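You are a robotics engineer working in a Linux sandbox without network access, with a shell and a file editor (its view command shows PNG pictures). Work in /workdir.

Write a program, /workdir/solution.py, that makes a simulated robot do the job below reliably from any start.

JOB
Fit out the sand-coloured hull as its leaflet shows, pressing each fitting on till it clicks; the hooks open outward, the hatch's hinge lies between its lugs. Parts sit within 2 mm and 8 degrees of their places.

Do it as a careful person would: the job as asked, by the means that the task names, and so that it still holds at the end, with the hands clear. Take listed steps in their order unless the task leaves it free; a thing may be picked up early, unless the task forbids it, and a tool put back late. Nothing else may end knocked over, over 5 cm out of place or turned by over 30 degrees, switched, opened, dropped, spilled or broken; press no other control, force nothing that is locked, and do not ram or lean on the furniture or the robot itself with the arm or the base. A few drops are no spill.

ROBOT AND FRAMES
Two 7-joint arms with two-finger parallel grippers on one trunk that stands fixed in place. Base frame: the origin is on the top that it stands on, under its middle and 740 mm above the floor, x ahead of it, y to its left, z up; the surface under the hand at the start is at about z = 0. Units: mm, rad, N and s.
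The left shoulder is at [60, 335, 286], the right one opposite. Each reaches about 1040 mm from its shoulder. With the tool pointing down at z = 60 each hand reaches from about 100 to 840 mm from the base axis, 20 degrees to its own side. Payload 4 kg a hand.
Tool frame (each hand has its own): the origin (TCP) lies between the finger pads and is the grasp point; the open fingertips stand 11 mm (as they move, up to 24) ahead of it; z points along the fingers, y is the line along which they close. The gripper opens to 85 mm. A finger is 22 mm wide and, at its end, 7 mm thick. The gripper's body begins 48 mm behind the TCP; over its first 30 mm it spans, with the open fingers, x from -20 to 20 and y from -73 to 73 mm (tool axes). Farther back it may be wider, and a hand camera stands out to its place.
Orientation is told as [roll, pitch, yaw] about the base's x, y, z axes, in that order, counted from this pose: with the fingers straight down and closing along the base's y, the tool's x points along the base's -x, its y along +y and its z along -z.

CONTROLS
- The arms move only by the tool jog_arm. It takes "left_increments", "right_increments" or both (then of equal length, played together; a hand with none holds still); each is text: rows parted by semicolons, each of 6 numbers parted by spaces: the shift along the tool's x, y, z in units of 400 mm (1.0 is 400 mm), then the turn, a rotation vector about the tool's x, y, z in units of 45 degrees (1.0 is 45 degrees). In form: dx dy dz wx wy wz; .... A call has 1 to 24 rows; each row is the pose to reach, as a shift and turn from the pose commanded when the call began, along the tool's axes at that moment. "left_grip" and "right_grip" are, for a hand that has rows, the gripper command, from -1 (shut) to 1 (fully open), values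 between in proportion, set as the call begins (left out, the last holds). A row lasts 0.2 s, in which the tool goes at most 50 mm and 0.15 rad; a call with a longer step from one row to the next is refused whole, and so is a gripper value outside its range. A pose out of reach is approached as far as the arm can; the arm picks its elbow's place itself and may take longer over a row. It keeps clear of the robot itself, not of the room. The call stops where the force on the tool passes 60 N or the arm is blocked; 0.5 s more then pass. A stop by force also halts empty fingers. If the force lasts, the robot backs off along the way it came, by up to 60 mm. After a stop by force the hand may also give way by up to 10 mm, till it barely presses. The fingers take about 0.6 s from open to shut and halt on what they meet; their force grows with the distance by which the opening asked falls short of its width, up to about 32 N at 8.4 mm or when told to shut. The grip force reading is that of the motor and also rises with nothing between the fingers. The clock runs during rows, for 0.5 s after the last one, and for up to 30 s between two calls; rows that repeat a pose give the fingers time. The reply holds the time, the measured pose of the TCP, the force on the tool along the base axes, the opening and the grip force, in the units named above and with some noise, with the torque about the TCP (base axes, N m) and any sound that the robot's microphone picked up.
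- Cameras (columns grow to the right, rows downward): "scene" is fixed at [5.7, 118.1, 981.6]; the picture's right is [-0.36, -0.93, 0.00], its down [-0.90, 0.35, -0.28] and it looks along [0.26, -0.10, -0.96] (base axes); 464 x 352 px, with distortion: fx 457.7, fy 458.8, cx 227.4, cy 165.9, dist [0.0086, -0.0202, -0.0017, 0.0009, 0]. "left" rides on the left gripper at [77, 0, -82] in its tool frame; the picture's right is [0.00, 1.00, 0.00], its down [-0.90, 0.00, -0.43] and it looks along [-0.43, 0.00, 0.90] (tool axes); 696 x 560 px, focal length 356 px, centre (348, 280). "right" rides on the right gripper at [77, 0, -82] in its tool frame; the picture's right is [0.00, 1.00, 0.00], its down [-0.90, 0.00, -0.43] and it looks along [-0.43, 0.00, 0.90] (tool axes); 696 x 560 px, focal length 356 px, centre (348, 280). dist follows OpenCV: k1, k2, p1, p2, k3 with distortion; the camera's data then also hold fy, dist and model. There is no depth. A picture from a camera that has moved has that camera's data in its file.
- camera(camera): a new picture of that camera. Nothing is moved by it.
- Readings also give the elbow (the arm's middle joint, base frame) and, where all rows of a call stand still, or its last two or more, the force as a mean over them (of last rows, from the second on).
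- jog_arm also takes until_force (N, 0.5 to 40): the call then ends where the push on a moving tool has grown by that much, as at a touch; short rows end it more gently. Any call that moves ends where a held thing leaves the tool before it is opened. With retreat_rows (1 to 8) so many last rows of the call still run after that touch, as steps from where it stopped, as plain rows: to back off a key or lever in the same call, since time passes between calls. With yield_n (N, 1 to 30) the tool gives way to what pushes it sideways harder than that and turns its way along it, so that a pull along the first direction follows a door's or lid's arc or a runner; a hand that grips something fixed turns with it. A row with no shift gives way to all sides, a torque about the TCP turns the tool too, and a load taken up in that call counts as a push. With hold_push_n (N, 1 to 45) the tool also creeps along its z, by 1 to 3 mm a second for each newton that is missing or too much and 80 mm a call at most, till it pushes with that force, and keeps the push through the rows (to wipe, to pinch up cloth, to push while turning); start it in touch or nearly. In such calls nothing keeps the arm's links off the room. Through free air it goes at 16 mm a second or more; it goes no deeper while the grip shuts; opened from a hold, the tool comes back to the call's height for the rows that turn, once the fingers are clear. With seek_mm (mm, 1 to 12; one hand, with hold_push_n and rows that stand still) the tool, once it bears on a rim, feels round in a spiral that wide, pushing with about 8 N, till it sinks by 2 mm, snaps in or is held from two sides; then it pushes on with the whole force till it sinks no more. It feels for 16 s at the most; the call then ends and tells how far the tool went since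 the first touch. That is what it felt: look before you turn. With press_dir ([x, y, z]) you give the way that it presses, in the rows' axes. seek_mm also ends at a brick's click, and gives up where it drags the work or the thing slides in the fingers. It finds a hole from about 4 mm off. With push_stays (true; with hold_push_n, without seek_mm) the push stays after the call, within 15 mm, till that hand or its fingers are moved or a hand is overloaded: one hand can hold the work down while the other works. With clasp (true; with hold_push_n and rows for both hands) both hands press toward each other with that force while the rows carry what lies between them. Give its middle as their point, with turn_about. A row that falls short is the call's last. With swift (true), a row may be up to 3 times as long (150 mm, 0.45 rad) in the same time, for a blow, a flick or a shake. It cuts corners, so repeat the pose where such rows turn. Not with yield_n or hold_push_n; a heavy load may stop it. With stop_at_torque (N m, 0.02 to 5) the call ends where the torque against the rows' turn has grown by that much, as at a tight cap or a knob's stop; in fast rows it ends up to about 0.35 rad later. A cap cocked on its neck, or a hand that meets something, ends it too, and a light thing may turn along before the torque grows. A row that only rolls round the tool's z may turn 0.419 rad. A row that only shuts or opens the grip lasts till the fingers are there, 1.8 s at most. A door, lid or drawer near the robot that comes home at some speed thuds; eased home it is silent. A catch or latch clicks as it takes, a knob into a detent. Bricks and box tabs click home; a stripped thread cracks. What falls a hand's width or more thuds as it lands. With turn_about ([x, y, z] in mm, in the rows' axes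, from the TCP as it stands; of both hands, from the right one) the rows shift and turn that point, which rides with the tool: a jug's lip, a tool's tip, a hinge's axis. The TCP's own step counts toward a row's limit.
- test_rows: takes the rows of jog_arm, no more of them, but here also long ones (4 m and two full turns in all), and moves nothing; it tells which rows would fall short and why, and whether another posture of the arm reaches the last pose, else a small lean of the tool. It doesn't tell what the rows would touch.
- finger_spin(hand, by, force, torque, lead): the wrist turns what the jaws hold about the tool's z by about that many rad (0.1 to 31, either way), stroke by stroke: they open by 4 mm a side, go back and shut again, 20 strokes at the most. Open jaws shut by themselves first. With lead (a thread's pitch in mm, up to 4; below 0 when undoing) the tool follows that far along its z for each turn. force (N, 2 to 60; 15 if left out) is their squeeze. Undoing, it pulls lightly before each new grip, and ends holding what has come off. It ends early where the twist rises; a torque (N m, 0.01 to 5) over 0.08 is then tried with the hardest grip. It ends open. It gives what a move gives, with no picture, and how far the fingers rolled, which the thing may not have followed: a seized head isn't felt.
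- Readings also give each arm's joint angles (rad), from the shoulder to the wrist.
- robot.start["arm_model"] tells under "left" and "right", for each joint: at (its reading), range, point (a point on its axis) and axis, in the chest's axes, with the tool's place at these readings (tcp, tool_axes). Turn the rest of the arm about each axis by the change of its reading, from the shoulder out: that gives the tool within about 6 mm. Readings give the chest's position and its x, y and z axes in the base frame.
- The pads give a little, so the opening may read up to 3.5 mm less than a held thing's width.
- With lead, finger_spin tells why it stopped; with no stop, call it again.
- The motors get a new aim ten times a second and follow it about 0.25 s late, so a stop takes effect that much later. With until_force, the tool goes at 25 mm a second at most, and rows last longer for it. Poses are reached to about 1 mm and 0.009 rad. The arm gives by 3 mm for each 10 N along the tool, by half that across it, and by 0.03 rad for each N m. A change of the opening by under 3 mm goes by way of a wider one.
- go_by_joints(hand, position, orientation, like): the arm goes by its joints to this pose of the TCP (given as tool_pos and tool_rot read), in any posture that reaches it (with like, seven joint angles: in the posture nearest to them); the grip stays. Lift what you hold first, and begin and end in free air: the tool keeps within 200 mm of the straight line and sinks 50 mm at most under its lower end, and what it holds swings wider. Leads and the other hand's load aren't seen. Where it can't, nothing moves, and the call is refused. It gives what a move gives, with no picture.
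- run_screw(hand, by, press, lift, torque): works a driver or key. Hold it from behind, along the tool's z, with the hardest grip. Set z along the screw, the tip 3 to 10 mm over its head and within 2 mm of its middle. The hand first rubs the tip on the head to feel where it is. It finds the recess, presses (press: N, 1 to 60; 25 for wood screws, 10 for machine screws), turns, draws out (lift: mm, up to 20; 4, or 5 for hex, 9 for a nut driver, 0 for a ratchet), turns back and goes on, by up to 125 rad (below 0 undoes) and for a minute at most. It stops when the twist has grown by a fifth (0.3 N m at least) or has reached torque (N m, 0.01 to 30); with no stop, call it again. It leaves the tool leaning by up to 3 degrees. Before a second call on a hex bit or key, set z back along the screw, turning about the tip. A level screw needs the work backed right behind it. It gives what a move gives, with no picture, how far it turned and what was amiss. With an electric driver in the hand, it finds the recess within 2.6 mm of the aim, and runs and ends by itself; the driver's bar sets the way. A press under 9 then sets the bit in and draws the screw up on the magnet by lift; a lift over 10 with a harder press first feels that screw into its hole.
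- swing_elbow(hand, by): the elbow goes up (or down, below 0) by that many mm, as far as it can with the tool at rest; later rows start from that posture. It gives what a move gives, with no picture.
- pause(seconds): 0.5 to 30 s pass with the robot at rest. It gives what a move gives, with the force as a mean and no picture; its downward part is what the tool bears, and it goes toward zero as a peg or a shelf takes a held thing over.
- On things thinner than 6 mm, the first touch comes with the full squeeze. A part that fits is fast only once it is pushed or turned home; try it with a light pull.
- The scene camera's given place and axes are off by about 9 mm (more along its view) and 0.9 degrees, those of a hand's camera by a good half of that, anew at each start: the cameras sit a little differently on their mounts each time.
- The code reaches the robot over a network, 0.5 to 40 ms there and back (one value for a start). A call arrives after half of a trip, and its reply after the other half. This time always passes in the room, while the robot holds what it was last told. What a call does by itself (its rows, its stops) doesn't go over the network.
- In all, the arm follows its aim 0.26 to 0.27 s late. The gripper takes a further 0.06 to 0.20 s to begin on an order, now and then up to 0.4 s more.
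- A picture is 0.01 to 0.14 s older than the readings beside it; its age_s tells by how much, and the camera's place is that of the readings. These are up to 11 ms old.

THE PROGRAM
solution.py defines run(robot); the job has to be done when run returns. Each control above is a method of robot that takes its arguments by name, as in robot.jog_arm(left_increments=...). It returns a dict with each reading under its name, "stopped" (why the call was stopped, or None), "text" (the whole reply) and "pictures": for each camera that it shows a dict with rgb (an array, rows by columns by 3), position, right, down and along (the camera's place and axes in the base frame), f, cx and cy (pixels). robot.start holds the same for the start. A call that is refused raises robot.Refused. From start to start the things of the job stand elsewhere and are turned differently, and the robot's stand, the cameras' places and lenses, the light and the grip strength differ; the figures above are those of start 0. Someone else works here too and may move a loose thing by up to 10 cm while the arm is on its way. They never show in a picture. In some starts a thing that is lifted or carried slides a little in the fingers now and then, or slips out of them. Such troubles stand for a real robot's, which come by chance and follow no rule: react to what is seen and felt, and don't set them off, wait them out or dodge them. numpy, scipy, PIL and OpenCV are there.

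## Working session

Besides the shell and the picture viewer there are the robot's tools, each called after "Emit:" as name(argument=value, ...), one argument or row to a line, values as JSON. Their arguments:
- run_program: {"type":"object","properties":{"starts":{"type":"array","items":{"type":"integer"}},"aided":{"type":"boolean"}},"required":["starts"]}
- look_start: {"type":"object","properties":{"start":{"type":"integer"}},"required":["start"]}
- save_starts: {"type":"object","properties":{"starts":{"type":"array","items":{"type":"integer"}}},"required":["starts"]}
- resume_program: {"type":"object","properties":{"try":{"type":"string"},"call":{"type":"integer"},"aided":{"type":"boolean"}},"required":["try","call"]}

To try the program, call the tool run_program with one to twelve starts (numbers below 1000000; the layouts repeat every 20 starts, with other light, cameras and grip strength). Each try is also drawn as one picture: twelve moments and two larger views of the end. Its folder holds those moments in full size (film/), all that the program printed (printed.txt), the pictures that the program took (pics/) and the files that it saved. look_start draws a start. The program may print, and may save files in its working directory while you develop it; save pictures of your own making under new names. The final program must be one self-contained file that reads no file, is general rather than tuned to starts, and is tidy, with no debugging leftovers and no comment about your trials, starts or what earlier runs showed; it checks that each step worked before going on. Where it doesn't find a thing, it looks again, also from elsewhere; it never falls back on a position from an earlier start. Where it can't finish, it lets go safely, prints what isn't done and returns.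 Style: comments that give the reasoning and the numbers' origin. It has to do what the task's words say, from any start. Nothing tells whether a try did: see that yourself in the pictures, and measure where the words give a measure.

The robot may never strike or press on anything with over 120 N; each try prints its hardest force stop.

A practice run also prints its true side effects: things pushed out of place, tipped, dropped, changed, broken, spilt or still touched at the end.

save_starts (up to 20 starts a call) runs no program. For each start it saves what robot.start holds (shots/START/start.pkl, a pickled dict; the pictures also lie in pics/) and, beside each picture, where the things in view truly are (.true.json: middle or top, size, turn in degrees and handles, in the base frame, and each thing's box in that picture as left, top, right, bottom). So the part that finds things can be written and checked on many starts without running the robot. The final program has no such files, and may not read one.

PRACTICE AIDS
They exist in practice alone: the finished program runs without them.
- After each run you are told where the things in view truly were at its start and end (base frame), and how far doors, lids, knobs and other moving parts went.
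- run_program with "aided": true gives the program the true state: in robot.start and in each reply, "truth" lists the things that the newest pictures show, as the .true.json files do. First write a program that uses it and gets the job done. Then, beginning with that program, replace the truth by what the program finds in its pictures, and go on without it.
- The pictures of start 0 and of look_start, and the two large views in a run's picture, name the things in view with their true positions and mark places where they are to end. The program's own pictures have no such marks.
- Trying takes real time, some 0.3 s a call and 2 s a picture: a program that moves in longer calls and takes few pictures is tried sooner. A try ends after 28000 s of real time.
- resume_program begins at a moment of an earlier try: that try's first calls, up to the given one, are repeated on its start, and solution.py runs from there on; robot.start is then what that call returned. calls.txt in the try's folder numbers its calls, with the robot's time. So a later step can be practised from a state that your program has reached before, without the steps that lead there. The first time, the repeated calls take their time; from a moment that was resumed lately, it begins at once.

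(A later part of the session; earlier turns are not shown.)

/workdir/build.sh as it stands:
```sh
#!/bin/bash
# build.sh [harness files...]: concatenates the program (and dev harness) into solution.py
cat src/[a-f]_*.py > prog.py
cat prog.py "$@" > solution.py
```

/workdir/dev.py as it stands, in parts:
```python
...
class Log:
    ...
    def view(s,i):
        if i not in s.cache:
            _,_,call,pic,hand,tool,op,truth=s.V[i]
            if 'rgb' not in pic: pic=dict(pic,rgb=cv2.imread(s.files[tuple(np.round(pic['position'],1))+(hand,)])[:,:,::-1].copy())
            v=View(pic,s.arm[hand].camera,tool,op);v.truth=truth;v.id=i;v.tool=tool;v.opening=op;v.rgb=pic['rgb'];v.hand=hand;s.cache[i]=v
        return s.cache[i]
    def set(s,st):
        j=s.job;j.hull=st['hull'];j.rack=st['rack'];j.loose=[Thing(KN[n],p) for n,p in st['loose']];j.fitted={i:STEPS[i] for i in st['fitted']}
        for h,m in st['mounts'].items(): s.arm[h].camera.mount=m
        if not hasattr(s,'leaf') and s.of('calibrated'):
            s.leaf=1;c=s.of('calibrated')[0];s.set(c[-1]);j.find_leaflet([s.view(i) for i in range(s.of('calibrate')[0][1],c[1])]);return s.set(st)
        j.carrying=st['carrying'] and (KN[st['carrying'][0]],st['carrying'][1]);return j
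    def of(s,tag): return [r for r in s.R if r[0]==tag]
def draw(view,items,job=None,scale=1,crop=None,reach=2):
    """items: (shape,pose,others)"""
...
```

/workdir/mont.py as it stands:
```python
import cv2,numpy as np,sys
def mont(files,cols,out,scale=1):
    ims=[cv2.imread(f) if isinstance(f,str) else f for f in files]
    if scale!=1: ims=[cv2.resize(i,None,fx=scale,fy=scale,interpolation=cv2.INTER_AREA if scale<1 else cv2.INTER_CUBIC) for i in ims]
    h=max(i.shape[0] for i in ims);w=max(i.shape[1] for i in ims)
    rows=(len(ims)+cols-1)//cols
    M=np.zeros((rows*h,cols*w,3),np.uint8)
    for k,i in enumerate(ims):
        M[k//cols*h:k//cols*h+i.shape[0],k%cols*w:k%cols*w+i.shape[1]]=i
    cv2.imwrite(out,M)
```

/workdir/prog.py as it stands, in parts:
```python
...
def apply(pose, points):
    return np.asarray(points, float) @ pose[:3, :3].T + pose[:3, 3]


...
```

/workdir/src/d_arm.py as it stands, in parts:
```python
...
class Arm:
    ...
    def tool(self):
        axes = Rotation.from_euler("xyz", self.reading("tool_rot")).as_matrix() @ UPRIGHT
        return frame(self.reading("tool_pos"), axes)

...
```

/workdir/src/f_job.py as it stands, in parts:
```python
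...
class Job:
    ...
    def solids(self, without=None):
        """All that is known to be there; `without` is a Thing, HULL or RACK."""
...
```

```bash
cd /workdir; cat src/a_geometry.py src/b_models.py
```

```text
"""Fit out the sand-coloured hull as its leaflet shows.

Everything is modelled as a few convex solids.  The same solids are matched to
the hand cameras' pictures to find poses, and are kept clear of when grasps and
paths are planned.  Each fitting goes round one loop until it is seen on its
place and was heard to click: look, pick up, measure it in the fingers, press
it on, look again.  A fitting that lies badly, was moved or fell is simply met
again by the next look.

Units are mm, rad, N and s.  A pose is a 4 x 4 matrix.
"""
import contextlib
import functools
import itertools
import re
from dataclasses import dataclass

import cv2
import numpy as np
from scipy import ndimage, stats
from scipy.spatial import ConvexHull
from scipy.spatial.transform import Rotation

# ------------------------------------------------------------------- geometry

X, Y, Z = np.eye(3)
DEG = np.pi / 180
norm = np.linalg.norm
inverse = np.linalg.inv


def unit(v):
    return v / (norm(v, axis=-1, keepdims=True) + 1e-12)


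def ramp(value, zero, one):
    """A soft threshold: 0 at `zero`, rising to 1 at `one`."""
    return np.clip((value - zero) / (one - zero), 0, 1)


def turn(vector):
    return Rotation.from_rotvec(vector).as_matrix()


def frame(position=(0, 0, 0), axes=np.eye(3)):
    pose = np.eye(4)
    pose[:3, :3], pose[:3, 3] = axes, position
    return pose


def apply(pose, points):
    return np.asarray(points, float) @ pose[:3, :3].T + pose[:3, 3]


def nudged(pose, step):
    """The pose shifted by step[:3] and turned about its own origin by step[3:]."""
    return frame(pose[:3, 3] + step[:3], turn(step[3:]) @ pose[:3, :3])


def difference(pose, origin):
    """The step that `nudged` needs to get from `origin` to `pose`."""
    spin = Rotation.from_matrix(pose[:3, :3] @ origin[:3, :3].T).as_rotvec()
    return np.r_[pose[:3, 3] - origin[:3, 3], spin]


def aligned(a, b):
    """The smallest rotation that lays direction a on direction b."""
    return Rotation.align_vectors([b], [a])[0].as_matrix()


def grid(*axes):
    return np.stack(np.meshgrid(*axes, indexing="ij"), -1).reshape(-1, len(axes)).astype(float)


def box(x0, x1, y0, y1, z0, z1):
    return grid([x0, x1], [y0, y1], [z0, z1])


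def block(x, y, half_x, half_y, z0, z1):
    return box(x - half_x, x + half_x, y - half_y, y + half_y, z0, z1)


def filled(corners, step):
    """Points that fill the bounding box of some corners, at most `step` apart."""
    spans = zip(corners.min(0), corners.max(0))
    return grid(*[np.linspace(a, b, int(np.ceil((b - a) / step)) + 1) for a, b in spans])


def prism(x0, x1, profile):
    """A (y, z) profile drawn out along x."""
    return np.array([[x, y, z] for x in (x0, x1) for y, z in profile], float)


def turned(x, y, *rings):
    """An upright round body from (radius, height) rings."""
    a = np.arange(32) * np.pi / 16
    return np.vstack([np.c_[x + r * np.cos(a), y + r * np.sin(a), np.full(32, z)] for r, z in rings])


class Solid:
    """A convex piece of something, with its colour."""

    def __init__(self, colour, corners, planes=None):
        if planes is None:
            planes = np.unique(ConvexHull(corners).equations.round(6), axis=0)
        self.colour, self.corners, self.planes = colour, corners, planes
        self.low, self.high = corners.min(0), corners.max(0)
        self.ball = (*(self.low + self.high) / 2, norm(self.high - self.low) / 2)

    def moved(self, pose):
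        normals = self.planes[:, :3] @ pose[:3, :3].T
        planes = np.c_[normals, self.planes[:, 3] - normals @ pose[:3, 3]]
        return Solid(self.colour, apply(pose, self.corners), planes)

    def distance(self, points):
        """Signed distance; beside an edge it comes out a little short, the safe side."""
        return (points @ self.planes[:, :3].T + self.planes[:, 3]).max(1)


def cast(solids, eye, rays):
    """How far each unit ray runs from the eye, and which solid it meets (-1: none)."""
    reach, met = np.full(len(rays), np.inf), np.full(len(rays), -1)
    spheres = np.reshape([solid.ball for solid in solids], (-1, 4)) - [*eye, 0]
    tangent = (spheres[:, :3] ** 2).sum(1) - spheres[:, 3] ** 2
    grazed = spheres[:, :3] @ rays.T > np.where(tangent > 0, np.sqrt(abs(tangent)), -np.inf)[:, None]
    for i in np.flatnonzero(grazed.any(1)):  # only rays through a solid's bounding sphere need its planes
        near, planes = np.flatnonzero(grazed[i]), solids[i].planes
        slope = planes[:, :3] @ rays[near].T + 1e-12
        t = -(planes[:, :3] @ eye + planes[:, 3])[:, None] / slope
        enter, leave = np.where(slope < 0, t, -np.inf).max(0), np.where(slope > 0, t, np.inf).min(0)
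        hit = (enter > 0) & (enter < leave) & (enter < reach[near])
        reach[near[hit]], met[near[hit]] = enter[hit], i
    return reach, met


class Obstacles:
    """Solids to keep clear of."""

    def __init__(self, solids):
        self.solids = solids
        self.low, self.high = np.array([s.low for s in solids]), np.array([s.high for s in solids])

    def gap(self, balls, enough=25.0):
        """The least distance of balls (x, y, z, radius) from the solids, up to `enough`."""
        centres, radii = balls[:, :3], balls[:, 3]
        low, high = (centres - radii[:, None]).min(0), (centres + radii[:, None]).max(0)
        apart = np.maximum(self.low - high, low - self.high).max(1)
        for i in np.argsort(apart):
            if apart[i] >= enough:
                break
            enough = min(enough, (self.solids[i].distance(centres) - radii).min())
        return enough


def balls(points, radius=0.0):
    return np.c_[points, np.broadcast_to(radius, len(points))]


def carried(pose, cloud):
    return np.c_[apply(pose, cloud[:, :3]), cloud[:, 3]]


class Shape:
    """Solids that make up one thing, with points 1 mm apart on their edges.

    Only the edges of `traced` are true enough to measure by; `bulk` just hides
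    things and stands in the way.
    """

    def __init__(self, traced, bulk=()):
        self.solids = [Solid(colour, corners) for colour, corners in (*traced, *bulk)]
        self.corners = np.vstack([s.corners for s in self.solids])
        self.middle = (self.corners.min(0) + self.corners.max(0)) / 2
        self.radius = norm(self.corners - self.middle, axis=1).max()
        rows = []
        for index, (_, corners) in enumerate(traced):
            hull = ConvexHull(corners)
            normals = hull.equations[:, :3]
            for i, j in itertools.product(range(len(normals)), range(3)):
                other = hull.neighbors[i, j]
                if other > i and normals[i] @ normals[other] < 0.9999:
                    a, b = corners[np.delete(hull.simplices[i], j)]
                    count = max(1, round(norm(b - a)))
                    rows += [[*(a + (b - a) * (k + 0.5) / count), *(b - a), *normals[i], *normals[other], index]
                             for k in range(count)]
        rows = np.array(rows).reshape(-1, 13)
        self.spots, self.along, self.face1, self.face2 = np.split(rows[:, :12], 4, axis=1)
        self.owner = rows[:, 12].astype(int)

    def at(self, pose):
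        return [solid.moved(pose) for solid in self.solids]


# ------------------------------------------------------- the kit and its bench
# All sizes are measured on the things themselves, from close pictures.


def hull_shape():
    """The hull on its cradle.  Origin: on the table under its middle; y runs to the box end."""
    traced = [("sand", prism(-42.69, 42.69, [(-130.7, 45.4), (-107.9, 51.5), (132.2, 51.5), (135.4, 45.7)])),
              ("sand", box(-21.74, 21.74, 130, 169.06, 12, 30.7))]  # the deck, and the box's shelf
    bulk = [("dark", box(-42, 42, -146, -128, 12, 42)), ("sand", box(-42, 42, -120, 138, 12, 41)),
            ("sand", box(-42, 42, -153, -145, 12, 20)), ("sand", turned(0, -124.62, (10, 44), (10, 52))),
            ("sand", box(-23, 23, -51, 3, 50, 52.5)), ("sand", turned(0, 57.5, (20, 50), (20, 52.5))),
            ("metal", box(-76, 76, -190, 184, 0, 8))]
    track = [(-147.6, 22), (-147.6, 35), (-137, 48.5), (-98, 63.5), (98, 63.5), (134, 48.5), (144, 36), (144, 22),
             (130, 8), (-130, 8)]
    for s in (-1, 1):
        traced += [("sand", block(16 * s, -160.05, 7.84, 7.84, 14, 32.5))]  # hook socket
        traced += [("sand", block(52 * s, y, 11.32, 6.24, 12, 23.4)) for y in (-161.6, 152.6)]  # flap sockets
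        bulk += [("dark", prism(44.8 * s, 61 * s, track)), ("sand", box(5.2 * s, 9.5 * s, 78, 88, 51, 58)),
                 ("sand", box(44 * s, 60 * s, -155, -146, 12, 22)), ("sand", box(44 * s, 60 * s, 138, 148, 12, 20)),
                 ("sand", box(25 * s, 38 * s, -152, -144, 20, 36)), ("sand", box(25 * s, 30 * s, 136, 143, 20, 36))]
        bulk += [("white", block(67 * s, y, 4, 15, 8, 16)) for y in (-88, 85)]  # the cradle's stops
        bulk += [("white", block(52 * s, y, 8, 4, 8, 16)) for y in (-173, 171)]
    for x, y, foot, top in ((0, -124.62, 52, 61.6), (0, -38.53, 52.75, 59.6), (0, -10.5, 52.75, 59.6),
                            (0, 57.51, 52.9, 59.65), (11, 157.57, 30.7, 37.5), (-11, 157.57, 30.7, 37.5)):
        traced += [("pin", turned(x, y, (2.9, foot), (2.9, top - 1.6), (1.75, top)))]
    return Shape(traced, bulk)


def hook_shape():
    """Peg, flange, shank and the bend in six pieces; it opens toward +x."""
    solids = [("dark", block(0, 0, 4, 4, 0, 8)), ("red", box(-6.75, 7, -5.9, 5.9, 7.7, 10.5)),
              ("red", box(-6.5, 0, -4, 4, 10.5, 27.5))]
    for start in np.linspace(np.pi, -15 * DEG, 7)[:-1]:
        arc = [(r, start - part * 32.5 * DEG) for r in (4.3, 10.5) for part in (0, 0.5, 1)]
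        solids += [("red", np.array([[4 + r * np.cos(a), y, 27.5 + r * np.sin(a)] for r, a in arc for y in (-4, 4)]))]
    return Shape(solids)


class Kind:
    """One kind of fitting.  Its origin is under its foot, with z up as it sits on the hull.

    pinches: (closing direction, width, a point for each mm2 midway between the faces gripped)
    stands:  the directions that may point down when it is set on the table
    twins:   how many turns about z leave it looking the same
    flips:   (axis, count) of the turns that leave only its outline much the same
    marks:   what tells those apart: (spot, its normal, step to plain ground, +1 if dark or -1 if plain)
    entry:   how far above its seat it first meets the pin or socket
    """

    def __init__(self, name, colours, shape, pinches, stands, twins, flips, entry, marks=()):
        self.name, self.colours, self.shape, self.pinches = name, colours, shape, pinches
        self.stands, self.entry, self.marks = stands, entry, marks
        self.twins = [frame(axes=turn(Z * 2 * np.pi * i / twins)) for i in range(twins)]
        rolls = [turn(flips[0] * 2 * np.pi * i / flips[1]) for i in range(flips[1])]
        self.flips = [frame(shape.middle - axes @ shape.middle, axes) for axes in rolls]
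        self.cloud = balls(shape.spots[::3])

    def lying(self, down):
        """Its pose on the table with this direction down and its middle over the origin."""
        axes = aligned(down, -Z)
        return frame(-axes @ self.shape.middle * [1, 1, 0] + Z * (self.shape.corners @ unit(down)).max(), axes)


def patch(*bounds):
    return filled(box(*bounds), 1.0)


def across(angles, width, height):
    """Pinches across a round body."""
    return [(turn(Z * a * DEG) @ Y, width, patch(-1.5, 1.5, 0, 0, 0, height) @ turn(Z * a * DEG).T) for a in angles]


def squarely(x, y, z):
    """The three pinches of a block of this size."""
    return [(Y, y, patch(-x / 2, x / 2, 0, 0, 0, z)), (X, x, patch(0, 0, -y / 2, y / 2, 0, z)),
            (Z, z, patch(-x / 2, x / 2, -y / 2, y / 2, z / 2, z / 2))]


def holes(*places):
    return [((x, y, 0.5), -Z, 6.5 * X, 1) for x, y in places]


def straps():
    """The box's two straps run over its lid and end 2 mm short of its underside."""
    spots = [((s * 11, z), s * X, 1 if z > 2 else -1) for s in (-1, 1) for z in (0.8, 6, 12, 20.5)]
    spots += [((x, 22), Z, 1) for x in (-10, -5, 5, 10)] + [((x, 0), -Z, -1) for x in (-9.5, -6, 6, 9.5)]
    return [((x, y, z), normal, 4.5 * Y, dark) for (x, z), normal, dark in spots for y in (-11, 11)]


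ANY_FACE = [-Z, X, -X, Y, -Y, Z]
PLATE = Kind("armour plate", ("green", "dark"), Shape([("green", block(0, 0, 25.9, 21.9, 0, 9))]),
             squarely(52, 44, 9), ANY_FACE, twins=2, flips=(X, 2), entry=8, marks=holes((14, 0), (-14, 0)))
HATCH = Kind("hatch cover", ("green", "dark"),
             Shape([("green", turned(0, 0, (18, 0), (18, 9), (8, 11))),
                    ("green", box(-27.7, -17, -4.7, 4.7, 0.2, 8.8))]),  # the lid and its hinge
             across((0, 25, -25, 45, -45), 36, 9) + [(Z, 11, patch(-6, 6, -6, 6, 5.5, 5.5))],
             [-Z, -X, Z], twins=1, flips=(X, 2), entry=8, marks=holes((0, 0)))
WHEEL = Kind("spare wheel", ("green", "dark"),
             Shape([("green", turned(0, 0, (14, 0), (15, 1.2), (15, 12.3), (14.2, 13)))],
                   [("green", turned(0, 0, (4.5, 12), (4.5, 14)))]),
             across(range(0, 180, 30), 30, 13) + [(Z, 14, patch(-3, 3, -3, 3, 7, 7))],
             [-Z, *(turn(Z * a * DEG) @ X for a in range(0, 360, 30)), Z],
             twins=12, flips=(X, 2), entry=10, marks=holes((0, 0)))
BOX = Kind("stowage box", ("green", "dark"), Shape([("green", block(0, 0, 10.9, 19.9, 0, 22))]),
           squarely(22, 40, 22), ANY_FACE, twins=2, flips=(Y, 4), entry=8, marks=straps())
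HOOK = Kind("tow hook", ("red", "dark"), hook_shape(),
            [(Y, 8, np.vstack([patch(-6.5, -0.5, 0, 0, 12, 31), patch(-2.5, 10.5, 0, 0, 32, 37)])),
             (X, 21, patch(4, 4, -4, 4, 25, 30)), (Z, 38, patch(1.5, 4.5, -4, 4, 19, 19))],
            [-Z, -X, Y + 0.07 * Z, -Y + 0.07 * Z],  # on its side, the flange props it up by 4 degrees
            twins=1, flips=(X, 1), entry=9)
FLAP = Kind("mud flap", ("dark",),
            Shape([("dark", block(0, 0, 2.15, 10.9, 7.5, 37)), ("dark", block(0, 0, 2.2, 7.5, 0.2, 7.5))]),
            [(Y, 22, patch(-2, 2, 0, 0, 8, 37)), (X, 4.6, patch(0, 0, -11, 11, 8, 37)),
             (Z, 37, patch(-2, 2, -7, 7, 18.5, 18.5))], [-Z, X, -X], twins=2, flips=(X, 2), entry=8)
KINDS = (PLATE, HATCH, WHEEL, BOX, HOOK, FLAP)

# The leaflet's steps in their order, with each seat in the hull's frame.  The
# quarter turn puts the hatch's hinge toward its lugs and the hooks' mouths outward.
STEPS = [(kind, frame(place, turn(-Z * np.pi / 2))) for kind, place in (
    (PLATE, (0, -24.52, 52)), (HATCH, (0, 57.51, 52)), (WHEEL, (0, -124.62, 52)), (BOX, (0, 157.57, 30)),
    (HOOK, (16, -160.05, 24)), (HOOK, (-16, -160.05, 24)),
    (FLAP, (52, -161.6, 16)), (FLAP, (-52, -161.6, 16)), (FLAP, (52, 152.6, 16)), (FLAP, (-52, 152.6, 16)))]

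HULL = hull_shape()
RACK = Shape([("white", block(0, 0, 23.9, 110, 4.7, 5))],  # its shaded sides look like the table
             [("metal", block(0, 0, 23.8, 109.9, 0, 4.7))] +
             [("white", block(0, y, 11.3, 7.8, 5, 15)) for y in range(-90, 91, 36)])

# Generous bounds, in the hull's frame, of what shares the bench and must be left alone: the
# other kit's loose wheels, the other kit itself, and the wall beyond the box end.
WALL = 380
NEIGHBOURS = Shape([], [("any", box(-176, 92, -431, -308, 0, 24)), ("any", box(130, 500, -900, -300, 0, 300)),
                        ("any", box(-250, 500, -900, -450, 0, 170)), ("any", box(-900, 600, WALL, 500, 0, 1500))])
# A fingertip stalls beside a track's end at the box end, although nothing is to be seen there.
GUARDS = Shape([], [("any", prism(38 * s, 68 * s, [(124, 8), (144, 22), (144, 36), (134, 48.5), (124, 48.5)]))
                    for s in (-1, 1)])

# In the base frame: the table top, the trunk with its foot plate, and the arms' columns.  The table is
# set a little low, since the fingertips must come right down to it for a flap that lies flat.
TABLE = Solid("table", box(-300, 1000, -900, 1000, -50, -0.8))
TRUNK = [Solid("any", turned(0, 0, (47, 0), (47, 1000))), Solid("any", box(0, 66, -28, 28, 70, 110))]
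COLUMNS = {hand: Solid("any", turned(60, y, (58, 0), (58, 330))) for hand, y in (("left", 330), ("right", -330))}


def leaflet(foot=80, slope=0, span=(-310, 310)):
    """The bound of the leaflet, in the hull's frame.  It leans back from a line behind the cradle."""
    profile = ((0, 0), (175, 275), (420, 275), (420, 0))
    return Solid("any", np.array([[foot + slope * y + x, y, z] for x, z in profile for y in span], float))


def elbow_guard(hull):
    """A bound before the wall, at elbow height: the robot may put an elbow 40 mm from where it was planned."""
    near = max(hull[1, 3] + WALL - 40, 405)  # the left arm still has to stand upright on its column
    return Solid("any", box(-900, 1200, near, near + 200, 400, 1500))


def tip_lead(opening):
    """How far the fingertips stand ahead of the TCP; the linkage swings them forward as it shuts."""
    return np.interp(opening, [0, 13, 30, 51, 68, 85], [24.1, 24.1, 23.6, 20.8, 16.8, 11])


def finger_solids(opening):
    """What the hand's own camera sees of it, in the tool frame."""
    half, tip = opening / 2, tip_lead(opening)
    solids = [box(-22, 22, -45, 45, -100, -47)]
    for s in (-1, 1):
        solids += [box(-11, 11, s * half, s * (half + 7), tip - 38, tip),
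                   box(-8, 8, s * (half + 7), s * (half + 14), tip - 45, tip - 6),
                   np.vstack([box(-19, 19, s * half, s * (half + 32), tip - 55, tip - 39),
                              box(-19, 19, s * 8, s * (half + 36), -70, -60)])]
    return [Solid("finger", corners) for corners in solids]


# The hand as balls, in the tool frame.  One finger is given from its pad's face and tip.
FINGER = np.vstack([balls(grid(np.linspace(-11, 11, 7), [0, 7], [0, -3.5, -7, -11, -16, -22, -29, -37])),
                    balls(grid(np.linspace(-11, 11, 7), [3.5], [0])),
                    balls(grid([-7, -2.3, 2.3, 7], [13], [-6.5, -11, -16, -22, -29, -37])),
                    balls(grid([-11, 0, 11], [8, 16, 25], [-49, -60]), 8)])
PALM = np.vstack([balls(grid([0], np.linspace(-52, 52, 7), [-69, -85]), 22),  # the body
                  balls(grid([0], [0], [-105, -135]), 46),
                  balls(grid([70, 81, 92], [-7, 7], [-91, -110]), 11),  # the camera
                  balls(grid([-43], [-12, 12], [-96, -112]), 15),
                  balls(grid([60], [-36, 0, 36], [-155]), 28)])  # the wrist's module


def hand_cloud(opening):
    tip = np.array([0, opening / 2, tip_lead(opening)])
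    coupler = np.linspace(tip + [0, 26, -51], [0, 58, -68], 5)  # the link from its knuckle to the body
    finger = np.vstack([FINGER + [*tip, 0], balls(coupler - 7 * X, 8), balls(coupler + 7 * X, 8)])
    return np.vstack([finger, finger * [1, -1, 1, 1], PALM])
```

```bash
cd /workdir; cat harness.py | head -120; ls runs | tail -20; cat dev.py | head -70
```

```text
# ======================= dev harness (not part of the final program) =======================
import pickle, time, traceback
np.set_printoptions(suppress=True, precision=2, linewidth=200)
LOG = open('trace.txt', 'w')
PICS = open('views.pkl', 'wb')
G = dict(real={}, n=0, truth={}, job=None, t0=time.time(), views=0, last=None)
def say(*a):
    print('[%d]' % G['n'], *a, file=LOG, flush=True)
def dump(*rec):
    pickle.dump(rec, PICS); PICS.flush()
def show(T):
    return '%s z%s x%s' % (T[:3, 3].round(1), T[:3, 2].round(2), T[:3, 0].round(2))
class Spy:
    def __init__(s, r): s.r = r; s.start = r.start; s.Refused = r.Refused; s.f = open('replies.txt', 'w')
    def __getattr__(s, k):
        def f(**a):
            t = time.time()
            try: r = getattr(s.r, k)(**a)
            except s.Refused as e:
                say('!! refused', k, e, a); raise
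            G['n'] += 1; G['real'][k] = G['real'].get(k, 0) + time.time() - t
            s.f.write('#%d %s %s\n%s\n' % (G['n'], k, str(a)[:300], r['text'].split('truth')[0])); s.f.flush()
            if k == 'camera': G['last'] = r.get('truth')
            else:
                for l in r['text'].split('truth')[0].split('\n'):
                    if l and (not l.startswith(('left_', 'right_', 'left j', 'right j', 'time', 'chest', 'hardest', 'stops so', 'head'))): say('   >>', k, l[:200])
            return r
        return f
def wrap(cls, name, before=None, after=None):
    f = getattr(cls, name) if not isinstance(cls, dict) else cls[name]
    def g(*a, **k):
        if before: before(*a, **k)
        t = time.time()
        try: r = f(*a, **k)
        except Setback as e:
            if name in ('attempt', 'work'): say('XX', name, type(e).__name__, e)
            raise
        except Exception:
            if name == 'attempt': say('XX BUG', traceback.format_exc())
            raise
        if after: after(r, time.time() - t, *a, **k)
        return r
    if isinstance(cls, dict): cls[name] = g
    else: setattr(cls, name, g)
_vinit = View.__init__
def vinit(s, picture, camera, tool, opening):
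    _vinit(s, picture, camera, tool, opening)
    s.id = G['views']; G['views'] += 1; s.truth = G['last']; s.call = G['n']
    dump('view', s.id, G['n'], {k: v for k, v in picture.items() if k != 'rgb'}, [a.hand for a in G['job'].arms if a.camera is camera][0], tool, opening, s.truth)
View.__init__ = vinit
def state(j):
    return dict(hull=j.hull, rack=j.rack, loose=[(t.kind.name, t.pose) for t in j.loose], fitted=list(j.fitted),
                mounts={a.hand: a.camera.mount for a in j.arms}, carrying=j.carrying and (j.carrying[0].name, j.carrying[1]))
TRUE_MID = {'hatch cover': [-5, 0, 5.5]}
def err(kind, pose, truth):
    c = apply(pose, TRUE_MID.get(kind.name, kind.shape.middle))
    T = [t for t in truth or [] if kind.name in t['name']]
    if not T: return 'no truth'
    t = min(T, key=lambda t: norm(t['centre'] - c))
    return 'err %s yaw %.0f/%.0f tilt %.0f/%s' % ((c - t['centre']).round(1), np.arctan2(pose[1, 0], pose[0, 0]) / DEG, t['yaw'], np.arccos(np.clip(pose[2, 2], -1, 1)) / DEG, t['tilt'])
def b_study(j, views, area):
    dump('study', [v.id for v in views], area, state(j)); G['old'] = list(j.loose)
def a_study(r, dt, j, views, area):
    truth = [t for v in views for t in v.truth or []][::-1]
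    say('study', [v.id for v in views], '%.1fs' % dt, 'hull', j.hull[:3, 3].round(2), '%.2f' % (np.arctan2(j.hull[1, 0], j.hull[0, 0]) / DEG), 'rack', j.rack is not None and j.rack[:2, 3].round(1), 'n', len(j.loose))
    for t in j.loose:
        if t not in G['old']: say('    +', t.kind.name, t.middle.round(1), err(t.kind, t.pose, truth))
    dump('studied', [v.id for v in views], state(j))
wrap(Job, 'study', b_study, a_study)
wrap(Job, 'calibrate', lambda j, arm: dump('calibrate', G['views'], state(j)), lambda r, dt, j, arm: (say('calibrated', arm.hand, difference(arm.camera.mount, np.eye(4)) * [1, 1, 1, 1e3, 1e3, 1e3], show(j.hull)), dump('calibrated', G['views'], state(j))))
wrap(Job, 'attempt', lambda j, kind, seat: say('== attempt', kind.name, seat[:3, 3], 'setbacks', j.setbacks, 't', j.link.readings['time_s']), lambda r, dt, *a: say('   ->', r))
wrap(Job, 'work')
def a_plan(r, dt, kind, pose, *a):
    if r is None: return say('plan: none %.1fs' % dt)
    t0, t1 = r.pick.pose @ r.grasp, r.place.pose @ r.grasp
    say('plan %.1fs' % dt, r.arm.hand, 'seat' if r.seat else 'DOWN ' + show(r.place.pose), 'w', r.width, 'tip', apply(r.grasp, Z * tip_lead(r.width)).round(1), 'tilt %.0f/%.0f' % (np.arccos(-t0[2, 2].clip(-1, 1)) / DEG, np.arccos(-t1[2, 2].clip(-1, 1)) / DEG),
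        'cam', t1[:3, 0].round(1), 'spare', r.pick.spare, r.place.spare, 'cost %.2f %.2f' % (r.pick.cost, r.place.cost), 'q3', r.pick.joints[2].round(2), r.place.joints[2].round(2))
wrap(globals(), 'plan', None, a_plan)
def b_measure(j, arm): G['held'] = j.carrying[1]; G['hull'] = j.hull; dump('measure', G['views'], state(j))
def a_measure(r, dt, j, arm):
    k, h = j.carrying
    say('   measure', G['views'] - 1, 'w %.1f m %.2f a %.2f' % (arm.opening, G['matched'], G['agree']), difference(h, G['held']) * [1, 1, 1, 57, 57, 57], err(k, arm.tool @ h, G['last']), 'hull', (difference(j.hull, G['hull']) * 1)[:2])
wrap(Job, 'measure', b_measure, a_measure)
def a_push(r, dt, arm, d, f, **k):
    j = G['job']
    say('   push', f, k, 'foot', j.carrying and apply(inverse(j.hull), (arm.tool @ j.carrying[1])[:3, 3]).round(2), 'F', arm.reading('ft_force'))
wrap(Arm, 'push', None, a_push)
wrap(Job, 'sits', lambda j, t, seat, views: dump('sits', [v.id for v in views], t.kind.name, seat, state(j)), lambda r, dt, j, t, seat, views: say('   sits', r, [v.id for v in views][:2], 'm %.2f a %.2f' % (G['matched'], G['agree']), t.kind.name, np.array(j.offset(t, seat)) * [1, 1, 57], err(t.kind, t.pose, [x for v in views for x in v.truth or []])))
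wrap(globals(), 'refine', None, lambda r, dt, shape, *a, **k: shape is not HULL and G.update(matched=r[1]))
wrap(globals(), 'agreement', None, lambda r, dt, *a: G.update(agree=r))
def b_feel(arm, shift, force):
    if force == 4: say('   pickview', G['views'] - 1, 'm %.2f a %.2f' % (G['matched'], G['agree']))
wrap(Arm, 'feel', b_feel)
wrap(Job, 'press', lambda j, t, seat: say('   PRESS', t.kind.name))
wrap(Job, 'search', lambda j, k: say('   SEARCH', k.name, j.last_seen))
_jinit = Job.__init__
def jinit(s, robot): _jinit(s, robot); G['job'] = s
Job.__init__ = jinit
_run = run
def run(robot):
    try: _run(Spy(robot))
    except Exception:
        say(traceback.format_exc()); print(traceback.format_exc()[-600:])
    say('END real %.0f sim %s' % (time.time() - G['t0'], G['job'].link.readings['time_s']), G['job'].link.sounds, {k: round(v) for k, v in G['real'].items()})
wrap(Job, 'drag', lambda j, t: say('   DRAG', t.kind.name, t.middle.round(1)), lambda r, dt, j, t: say('   dragged to', j.last_seen.round(1), '%.0fs' % dt))
wrap(Job, 'review', None, lambda r, dt, j, seat: say('   reviewed', difference(j.hull, j.cradled) * [1, 1, 1, 57, 57, 57]))
026_start118
027_start118
028_start104
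028_start105
028_start107
028_start112
028_start130
028_start138
029_start112
029_start206
029_start209
029_start214
029_start216
029_start217
030_start217
030_start301
030_start305
030_start311
030_start316
030_start319
import pickle,time,json,sys,glob
from prog import *
import prog
from mont import mont
np.set_printoptions(suppress=True,precision=2,linewidth=190)
KN={k.name:k for k in KINDS}
def records(run):
    f=open(run+'/views.pkl','rb');R=[]
    while True:
        try: R.append(pickle.load(f))
        except Exception: return R
class Fake:
    Refused=KeyError
    def __init__(s,st): s.start=st
class Log:
    def __init__(s,run):
        s.dir=glob.glob(f'runs/{run}' if 'start' in run else f'runs/{run}*')[0];s.files={tuple(np.round(json.load(open(f))['position'],1))+(f[:-5].split('_')[-1],):f[:-5]+'.png' for f in glob.glob(s.dir+'/pics/*.json')}
        s.R=records(s.dir);s.V={r[1]:r for r in s.R if r[0]=='view'};s.cache={}
        s.job=Job(Fake(pickle.load(open('shots/0/start.pkl','rb'))));s.arm={a.hand:a for a in s.job.arms}
        for i in (0,1): s.view(i)
        for a in s.job.arms:
            t,q=a.rest();s.job.link.readings[a.hand+'_joint angles']=q;s.job.link.readings[a.hand+'_tool_pos']=t[:3,3]
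    def view(s,i):
        if i not in s.cache:
            _,_,call,pic,hand,tool,op,truth=s.V[i]
            if 'rgb' not in pic: pic=dict(pic,rgb=cv2.imread(s.files[tuple(np.round(pic['position'],1))+(hand,)])[:,:,::-1].copy())
            v=View(pic,s.arm[hand].camera,tool,op);v.truth=truth;v.id=i;v.tool=tool;v.opening=op;v.rgb=pic['rgb'];v.hand=hand;s.cache[i]=v
        return s.cache[i]
    def set(s,st):
        j=s.job;j.hull=st['hull'];j.rack=st['rack'];j.loose=[Thing(KN[n],p) for n,p in st['loose']];j.fitted={i:STEPS[i] for i in st['fitted']}
        for h,m in st['mounts'].items(): s.arm[h].camera.mount=m
        if not hasattr(s,'leaf') and s.of('calibrated'):
            s.leaf=1;c=s.of('calibrated')[0];s.set(c[-1]);j.find_leaflet([s.view(i) for i in range(s.of('calibrate')[0][1],c[1])]);return s.set(st)
        j.carrying=st['carrying'] and (KN[st['carrying'][0]],st['carrying'][1]);return j
    def of(s,tag): return [r for r in s.R if r[0]==tag]
def draw(view,items,job=None,scale=1,crop=None,reach=2):
    """items: (shape,pose,others)"""
    im=cv2.resize(view.rgb[:,:,::-1],None,fx=scale,fy=scale,interpolation=cv2.INTER_CUBIC)
    for shape,pose,others in items:
        P,u,n,c=outline(shape,pose,view,others)
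        if not len(P): continue
        d=edge_offsets(view,u,n,c,reach)
        for p,e in zip((u+.5)*scale-.5,d): cv2.circle(im,tuple(np.int32(p*16)),8 if scale<2 else 14,(255,0,255) if np.isnan(e) else (0,255,0) if abs(e)<1 else (0,0,255),-1,shift=4)
    if crop is not None:
        c,r=crop;u=np.clip(view.project(np.array(c,float)),r,np.array([696,560])-r)*scale;r*=scale;x,y=np.int32(u)-int(r);im=im[max(y,0):y+int(2*r),max(x,0):x+int(2*r)].copy()
    cv2.putText(im,str(view.id),(4,16),0,.55,(0,255,255),1)
    return im
def world(j):
    return [(HULL,j.hull,j.solids(HULL))]+([(RACK,j.rack,j.solids(RACK))] if j.rack is not None else [])+[(t.kind.shape,t.pose,j.solids(t)) for t in j.loose]
def classes(v):
    im=np.zeros((560,696,3),np.float32)
    for c,col in dict(red=(0,0,255),green=(0,200,0),sand=(0,200,255),dark=(200,0,200),white=(255,255,255),table=(160,100,0)).items(): im+=v.colour[c][...,None]*np.float32(col)
    return im.clip(0,255).astype(np.uint8)
def recal(L):
    """recalibrate both cameras from the log's calibration views, with the present code"""
    out={}
    for (_,a,s0),(_,b,s1) in zip(L.of('calibrate'),L.of('calibrated')):
        V=[L.view(i) for i in range(a,b)];cam=V[0].camera;cam.mount=s1['mounts'][V[0].hand]
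        p,m=refine(HULL,s1['hull'],freedom((2,2,.5),(.1,.1,1)),V,[],(4,3,2,2),cam);out[V[0].hand]=cam.mount
    for r in L.R:
        if isinstance(r[-1],dict) and 'mounts' in r[-1]: r[-1]['mounts'].update(out)
    return out
```

```bash
cd /workdir; for r in runs/029* runs/030* runs/028*; do grep -A4 "push 14" $r/trace.txt | grep -v ">> jog_arm the\|^--" | grep -A2 "push 14" | grep "push 14\|measure\|heard" | sed "s#^#$(basename $r) #" | cut -c1-200; done | head -70
```

```text
029_start209 [193]    push 14 {} foot [  0.05 157.87  30.25] F [-4.1  0.3 14.5]
029_start216 [373]    push 14 {} foot [  16.48 -162.65   21.5 ] F [-1.3  0.1 14.6]
029_start216 [375]    measure 92 w 8.2 m 0.77 a 0.99 [ 0.05  0.05 -0.18  0.03  0.06 -0.07] err [ 0.5 -2.2 -3.5] yaw -90/-90 tilt 1/8 hull [0.54 0.89]
029_start217 [267]    push 14 {} foot [  0.13 157.17  31.46] F [-1.7 -3.5 13.4]
029_start217 [269]    measure 60 w 40.3 m 0.68 a 0.92 [ 0.08  0.08  0.11 -0.12  0.24  0.12] err [-0.4  1.5  0.1] yaw 90/-90 tilt 0/6 hull [-0.4 -0.4]
030_start217 [219]    push 14 {} foot [  0.01 159.13  32.62] F [-1.8  0.5 13.6]
030_start217 [221]    measure 46 w 39.8 m 0.77 a 0.99 [-0.88 -0.07  0.69  0.04 -2.79  0.02] err [ 0.4 -0.7  1. ] yaw -90/90 tilt 3/10 hull [ 0.09 -0.23]
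030_start301 [484]    push 14 {} foot [-50.62 153.39  17.41] F [-0.8  1.6 13.1]
030_start301 [486]    measure 96 w 21.8 m 0.37 a 0.97 [-0.81  0.27  0.23 -0.26 -0.84  0.02] err [ 0.9  1.1 -5.1] yaw 90/-91 tilt 1/11 hull [ 0.54 -0.06]
030_start305 [241]    push 14 {} foot [  0.81 159.57  29.88] F [-3.1 -3.1 13.5]
030_start305 [243]    measure 49 w 40.1 m 0.74 a 0.95 [ 0.73  0.07 -0.27 -0.06  1.94  0.1 ] err [-0.1  0.7 -0.8] yaw 90/-90 tilt 1/5 hull [0.18 0.21]
030_start311 [441]    push 14 {} foot [ -17.05 -155.82   21.83] F [-0.1 -1.  15.2]
030_start311 [443]    measure 94 w 8.1 m 0.64 a 0.98 [ 1.59 -0.1  -1.45  0.09  0.4   0.05] err [-0.1  0.5 -1.3] yaw -90/-90 tilt 1/7 hull [-0.49  0.14]
028_start104 [219]    push 14 {} foot [  0.21 158.71  30.51] F [-3.3 -3.1 12.8]
028_start104 [221]    measure 49 w 40.1 m 0.70 a 0.83 [ 0.37  0.02 -0.06 -0.03  1.07  0.04] err [ 0.2  1.  -0.6] yaw -90/-90 tilt 0/6 hull [-0.03 -0.18]
028_start107 [295]    push 14 {} foot [ -15.94 -162.37   23.67] F [-3.1 -0.7 13.6]
028_start107 [297]    measure 58 w 8.0 m 0.55 a 0.99 [-0.96  0.02  0.1  -0.02 -1.4  -0.01] err [-0.2 -2.  -0.4] yaw -90/-90 tilt 2/7 hull [0.27 0.  ]
```

```bash
cd /workdir; grep -H "measure" runs/02[4-9]*/trace.txt runs/030*/trace.txt | awk '{for(i=1;i<=NF;i++) if($i=="m") m=$(i+1); print m, $0}' | sort -n | awk '{print}' | sed 's#runs/##; s#/trace.txt##' | cut -c1-190 | head -32; grep -h "measure" runs/02[4-9]*/trace.txt runs/030*/trace.txt | wc -l; grep -n "measure 9[3-6]" -B3 -A3 runs/030_start301/trace.txt | cut -c1-220
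```

```text
0.20 030_start311:[415]    measure 90 w 8.1 m 0.20 a 0.89 [-0.24  0.04 -0.13 -0.04 -0.14  0.02] err [-0.2 -0.2  1.1] yaw 103/-6 tilt 90/90 hull [0. 0.]
0.33 024_start17:[2159]    measure 607 w 21.8 m 0.33 a 1.00 [-0.63  0.12 -0.1  -0.1  -1.14 -0.04] err [ 0.1  1.  -1.1] yaw 90/90 tilt 1/6 hull [-0.75 -0.72]
0.37 030_start301:[486]    measure 96 w 21.8 m 0.37 a 0.97 [-0.81  0.27  0.23 -0.26 -0.84  0.02] err [ 0.9  1.1 -5.1] yaw 90/-91 tilt 1/11 hull [ 0.54 -0.06]
0.42 024_start17:[2152]    measure 606 w 21.8 m 0.42 a 0.97 [ 2.83  0.17  1.18 -0.21  7.07  0.02] err [ 0.1  1.  -1.9] yaw 90/90 tilt 7/1 hull [-0.01 -0.04]
0.44 024_start9:[1122]    measure 236 w 22.0 m 0.44 a 0.98 [-0.13  0.18  0.07 -0.18 -0.22  0.17] err [ 0.9 -5.6 -0.2] yaw -90/91 tilt 0/12 hull [0.23 0.1 ]
0.46 024_start17:[2037]    measure 584 w 21.8 m 0.46 a 0.95 [-1.68  0.05  0.68 -0.07 -2.12  0.05] err [-0.1 -0.4 -2. ] yaw -90/-90 tilt 2/1 hull [ 0.25 -1.37]
0.47 024_start6:[487]    measure 110 w 40.1 m 0.47 a 0.91 [ 1.22  0.04  3.52  0.14  8.35 -0.1 ] err [-0.1  1.2 -2.3] yaw 90/90 tilt 8/1 hull [ 0.71 -1.76]
0.48 024_start7:[589]    measure 131 w 40.2 m 0.48 a 0.94 [-0.89 -0.02 -0.35  0.   -1.01 -0.04] err [-0.3 -0.6  0.7] yaw -58/30 tilt 91/90 hull [0. 0.]
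0.48 028_start105:[370]    measure 78 w 8.0 m 0.48 a 0.93 [-0.85  0.21 -0.26 -0.17 -0.72  0.18] err [-0.5  1.3  0.2] yaw -44/52 tilt 91/90 hull [0. 0.]
0.50 028_start105:[306]    measure 66 w 8.1 m 0.50 a 0.97 [ 1.71  0.12 -0.52 -0.16  3.24  0.02] err [ 0.6 -0.7 -0.5] yaw -91/-90 tilt 3/1 hull [ 0.83 -0.37]
0.53 025_start110:[358]    measure 66 w 8.2 m 0.53 a 0.98 [ 0.2  -0.18  0.05  0.18  0.43 -0.06] err [-0.3 -0.3 -0.2] yaw -90/-90 tilt 1/1 hull [0.18 0.18]
0.53 029_start206:[367]    measure 78 w 7.9 m 0.53 a 0.93 [ 0.25  0.    0.04  0.    0.58 -0.01] err [ 0.5 -0.2  1.2] yaw -91/-90 tilt 1/2 hull [-0.21 -0.43]
0.53 030_start319:[338]    measure 67 w 8.0 m 0.53 a 0.98 [-0.66 -0.12  0.16  0.13 -1.2  -0.02] err [-0.3 -0.2 -0.2] yaw -90/-90 tilt 1/1 hull [ 0.23 -0.05]
0.54 024_start17:[1646]    measure 491 w 39.9 m 0.54 a 0.90 [ 0.99 -0.39  1.19  0.84  4.02 -0.19] err [-0.8 -0.3 -0.9] yaw -89/90 tilt 4/0 hull [-0.21 -1.01]
0.54 024_start9:[920]    measure 200 w 8.1 m 0.54 a 0.97 [-0.03 -0.    0.25 -0.    0.59  0.  ] err [-0.  -0.3  0.7] yaw 110/101 tilt 90/90 hull [ 0.27 -0.1 ]
0.54 030_start301:[479]    measure 95 w 21.8 m 0.54 a 0.89 [ 0.61  0.33  5.22 -0.25  3.01 -0.24] err [ 0.3  1.8 -4.1] yaw 90/-91 tilt 3/8 hull [ 0.01 -0.01]
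0.54 030_start311:[342]    measure 73 w 7.8 m 0.54 a 0.98 [-0.87  0.15  0.51 -0.14 -1.17  0.02] err [0.5 0.3 0.9] yaw 32/32 tilt 2/0 hull [-0.47  0.4 ]
0.55 028_start107:[297]    measure 58 w 8.0 m 0.55 a 0.99 [-0.96  0.02  0.1  -0.02 -1.4  -0.01] err [-0.2 -2.  -0.4] yaw -90/-90 tilt 2/7 hull [0.27 0.  ]
0.56 024_start6:[478]    measure 109 w 40.1 m 0.56 a 0.97 [-0.27 -0.01  0.21  0.17  0.71 -0.08] err [ 0.4 -0.   0.7] yaw 59/122 tilt 90/90 hull [0. 0.]
0.56 024_start7:[740]    measure 159 w 8.0 m 0.56 a 0.94 [ 2.67  0.01 -1.6  -0.01  4.82  0.01] err [0.2 0.6 1.3] yaw -95/-95 tilt 3/0 hull [-0.25  0.15]
0.56 030_start301:[473]    measure 94 w 21.8 m 0.56 a 0.95 [ 2.71  0.33  0.77 -0.39  6.37 -0.05] err [-0.2  0.3  0.3] yaw 90/-91 tilt 8/0 hull [0. 0.]
0.58 024_start9:[928]    measure 201 w 8.1 m 0.58 a 0.99 [ 0.39 -0.   -0.05 -0.01  0.15  0.02] err [-0.4 -0.6  0.6] yaw -90/-90 tilt 0/0 hull [ 0.12 -1.45]
0.58 030_start217:[461]    measure 88 w 21.8 m 0.58 a 0.98 [ 0.77 -0.04  1.11 -0.06  2.8   0.09] err [-0.1 -1.2 -1.6] yaw 90/-90 tilt 3/1 hull [-0.75  0.49]
0.58 030_start217:[468]    measure 89 w 21.8 m 0.58 a 0.98 [ 0.68 -0.23  0.62  0.17  1.92  0.15] err [ 0.2 -1.7 -2.1] yaw 90/-90 tilt 2/2 hull [ 0.47 -0.09]
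0.58 030_start305:[399]    measure 79 w 8.0 m 0.58 a 0.97 [-0.53  0.   -0.42 -0.    0.18  0.  ] err [-0.6 -0.2  0.7] yaw 177/-159 tilt 90/90 hull [0. 0.]
0.59 025_start103:[362]    measure 70 w 22.1 m 0.59 a 0.96 [ 2.03 -0.29  3.28  0.16  7.14 -0.02] err [-0.2 -0.3 -2.5] yaw 90/-90 tilt 7/1 hull [-0.84  0.22]
0.60 024_start14:[710]    measure 152 w 7.9 m 0.60 a 0.96 [ 0.32 -0.07  0.5   0.08  0.56 -0.01] err [-0.4 -0.3  0.1] yaw -103/-103 tilt 1/0 hull [-0.19 -0.34]
0.60 024_start6:[494]    measure 111 w 40.1 m 0.60 a 0.99 [-0.32  0.05  0.69 -0.11  0.61  0.09] err [ 0.   0.6 -2.6] yaw 90/89 tilt 1/9 hull [0.4  0.15]
0.60 024_start6:[800]    measure 172 w 7.7 m 0.60 a 0.98 [ 0.1   0.12  0.01 -0.14  0.14 -0.02] err [-0.  -1.1  0.5] yaw -90/-91 tilt 0/2 hull [ 0.38 -1.26]
0.60 024_start7:[599]    measure 132 w 40.2 m 0.60 a 0.96 [-0.39 -0.15  1.19  0.44 -0.02 -0.09] err [ 0.1 -0.4 -0.9] yaw 91/-90 tilt 0/2 hull [ 0.66 -0.37]
0.60 025_start101:[356]    measure 70 w 22.3 m 0.60 a 0.94 [ 1.55 -0.06  2.97 -0.03  5.84  0.07] err [ 0.6 -0.3 -1.9] yaw 90/-90 tilt 6/1 hull [0.23 0.27]
0.60 025_start118:[393]    measure 84 w 21.2 m 0.60 a 0.96 [ 0.39 -0.11  0.58 -0.21  1.06  0.2 ] err [ 0.5  0.6 -0.2] yaw -30/-34 tilt 1/1 hull [0. 0.]
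930
127-[462]     + mud flap [296.6 350.   27.1] err [-0.4  1.   0.1] yaw 91/-91 tilt 2/0
128-[462] plan 2.4s left seat w 22.0 tip [ 7.2  0.  20.1] tilt 22/20 cam [-0.   0.9  0.3] spare 14 8 cost 0.00 0.07 q3 0.0 0.0
129-[466]    pickview 93 m 0.81 a 0.97
130:[473]    measure 94 w 21.8 m 0.56 a 0.95 [ 2.71  0.33  0.77 -0.39  6.37 -0.05] err [-0.2  0.3  0.3] yaw 90/-91 tilt 8/0 hull [0. 0.]
131:[479]    measure 95 w 21.8 m 0.54 a 0.89 [ 0.61  0.33  5.22 -0.25  3.01 -0.24] err [ 0.3  1.8 -4.1] yaw 90/-91 tilt 3/8 hull [ 0.01 -0.01]
132-[483]    push 6 {} foot [-51.11 153.19  17.71] F [-0.7  0.6  5.5]
133-[484]    push 14 {} foot [-50.62 153.39  17.41] F [-0.8  1.6 13.1]
134:[486]    measure 96 w 21.8 m 0.37 a 0.97 [-0.81  0.27  0.23 -0.26 -0.84  0.02] err [ 0.9  1.1 -5.1] yaw 90/-91 tilt 1/11 hull [ 0.54 -0.06]
135-[491]    PRESS mud flap
136-[495]    push 6 {} foot None F [-0.9 -0.2 -0.6]
137-[498]    push 12 {} foot None F [1.1 5.  9.8]
```

```bash
cd /workdir; ./build.sh harness.py; cat > m3.py <<'E'
from dev import *
import sys
L=Log(sys.argv[1]); ids=[int(a) for a in sys.argv[2:]]
ims=[]
M=L.of('measure')
for k,r in enumerate(M):
    if r[1] in ids:
        j=L.set(r[-1]); v=L.view(r[1]); kind,held=j.carrying
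        pose=v.tool@held
        ims.append(draw(v,[(kind.shape,pose,j.solids())],scale=2,crop=(apply(pose,kind.shape.middle),110)))
        ims.append(draw(v,[],scale=2,crop=(apply(pose,kind.shape.middle),110)))
cv2.imwrite('v/m3.png',np.vstack([np.hstack(ims[0::2]),np.hstack(ims[1::2])]))
E
python m3.py 030_start301 94 95 96
```

```text
(no output)
```

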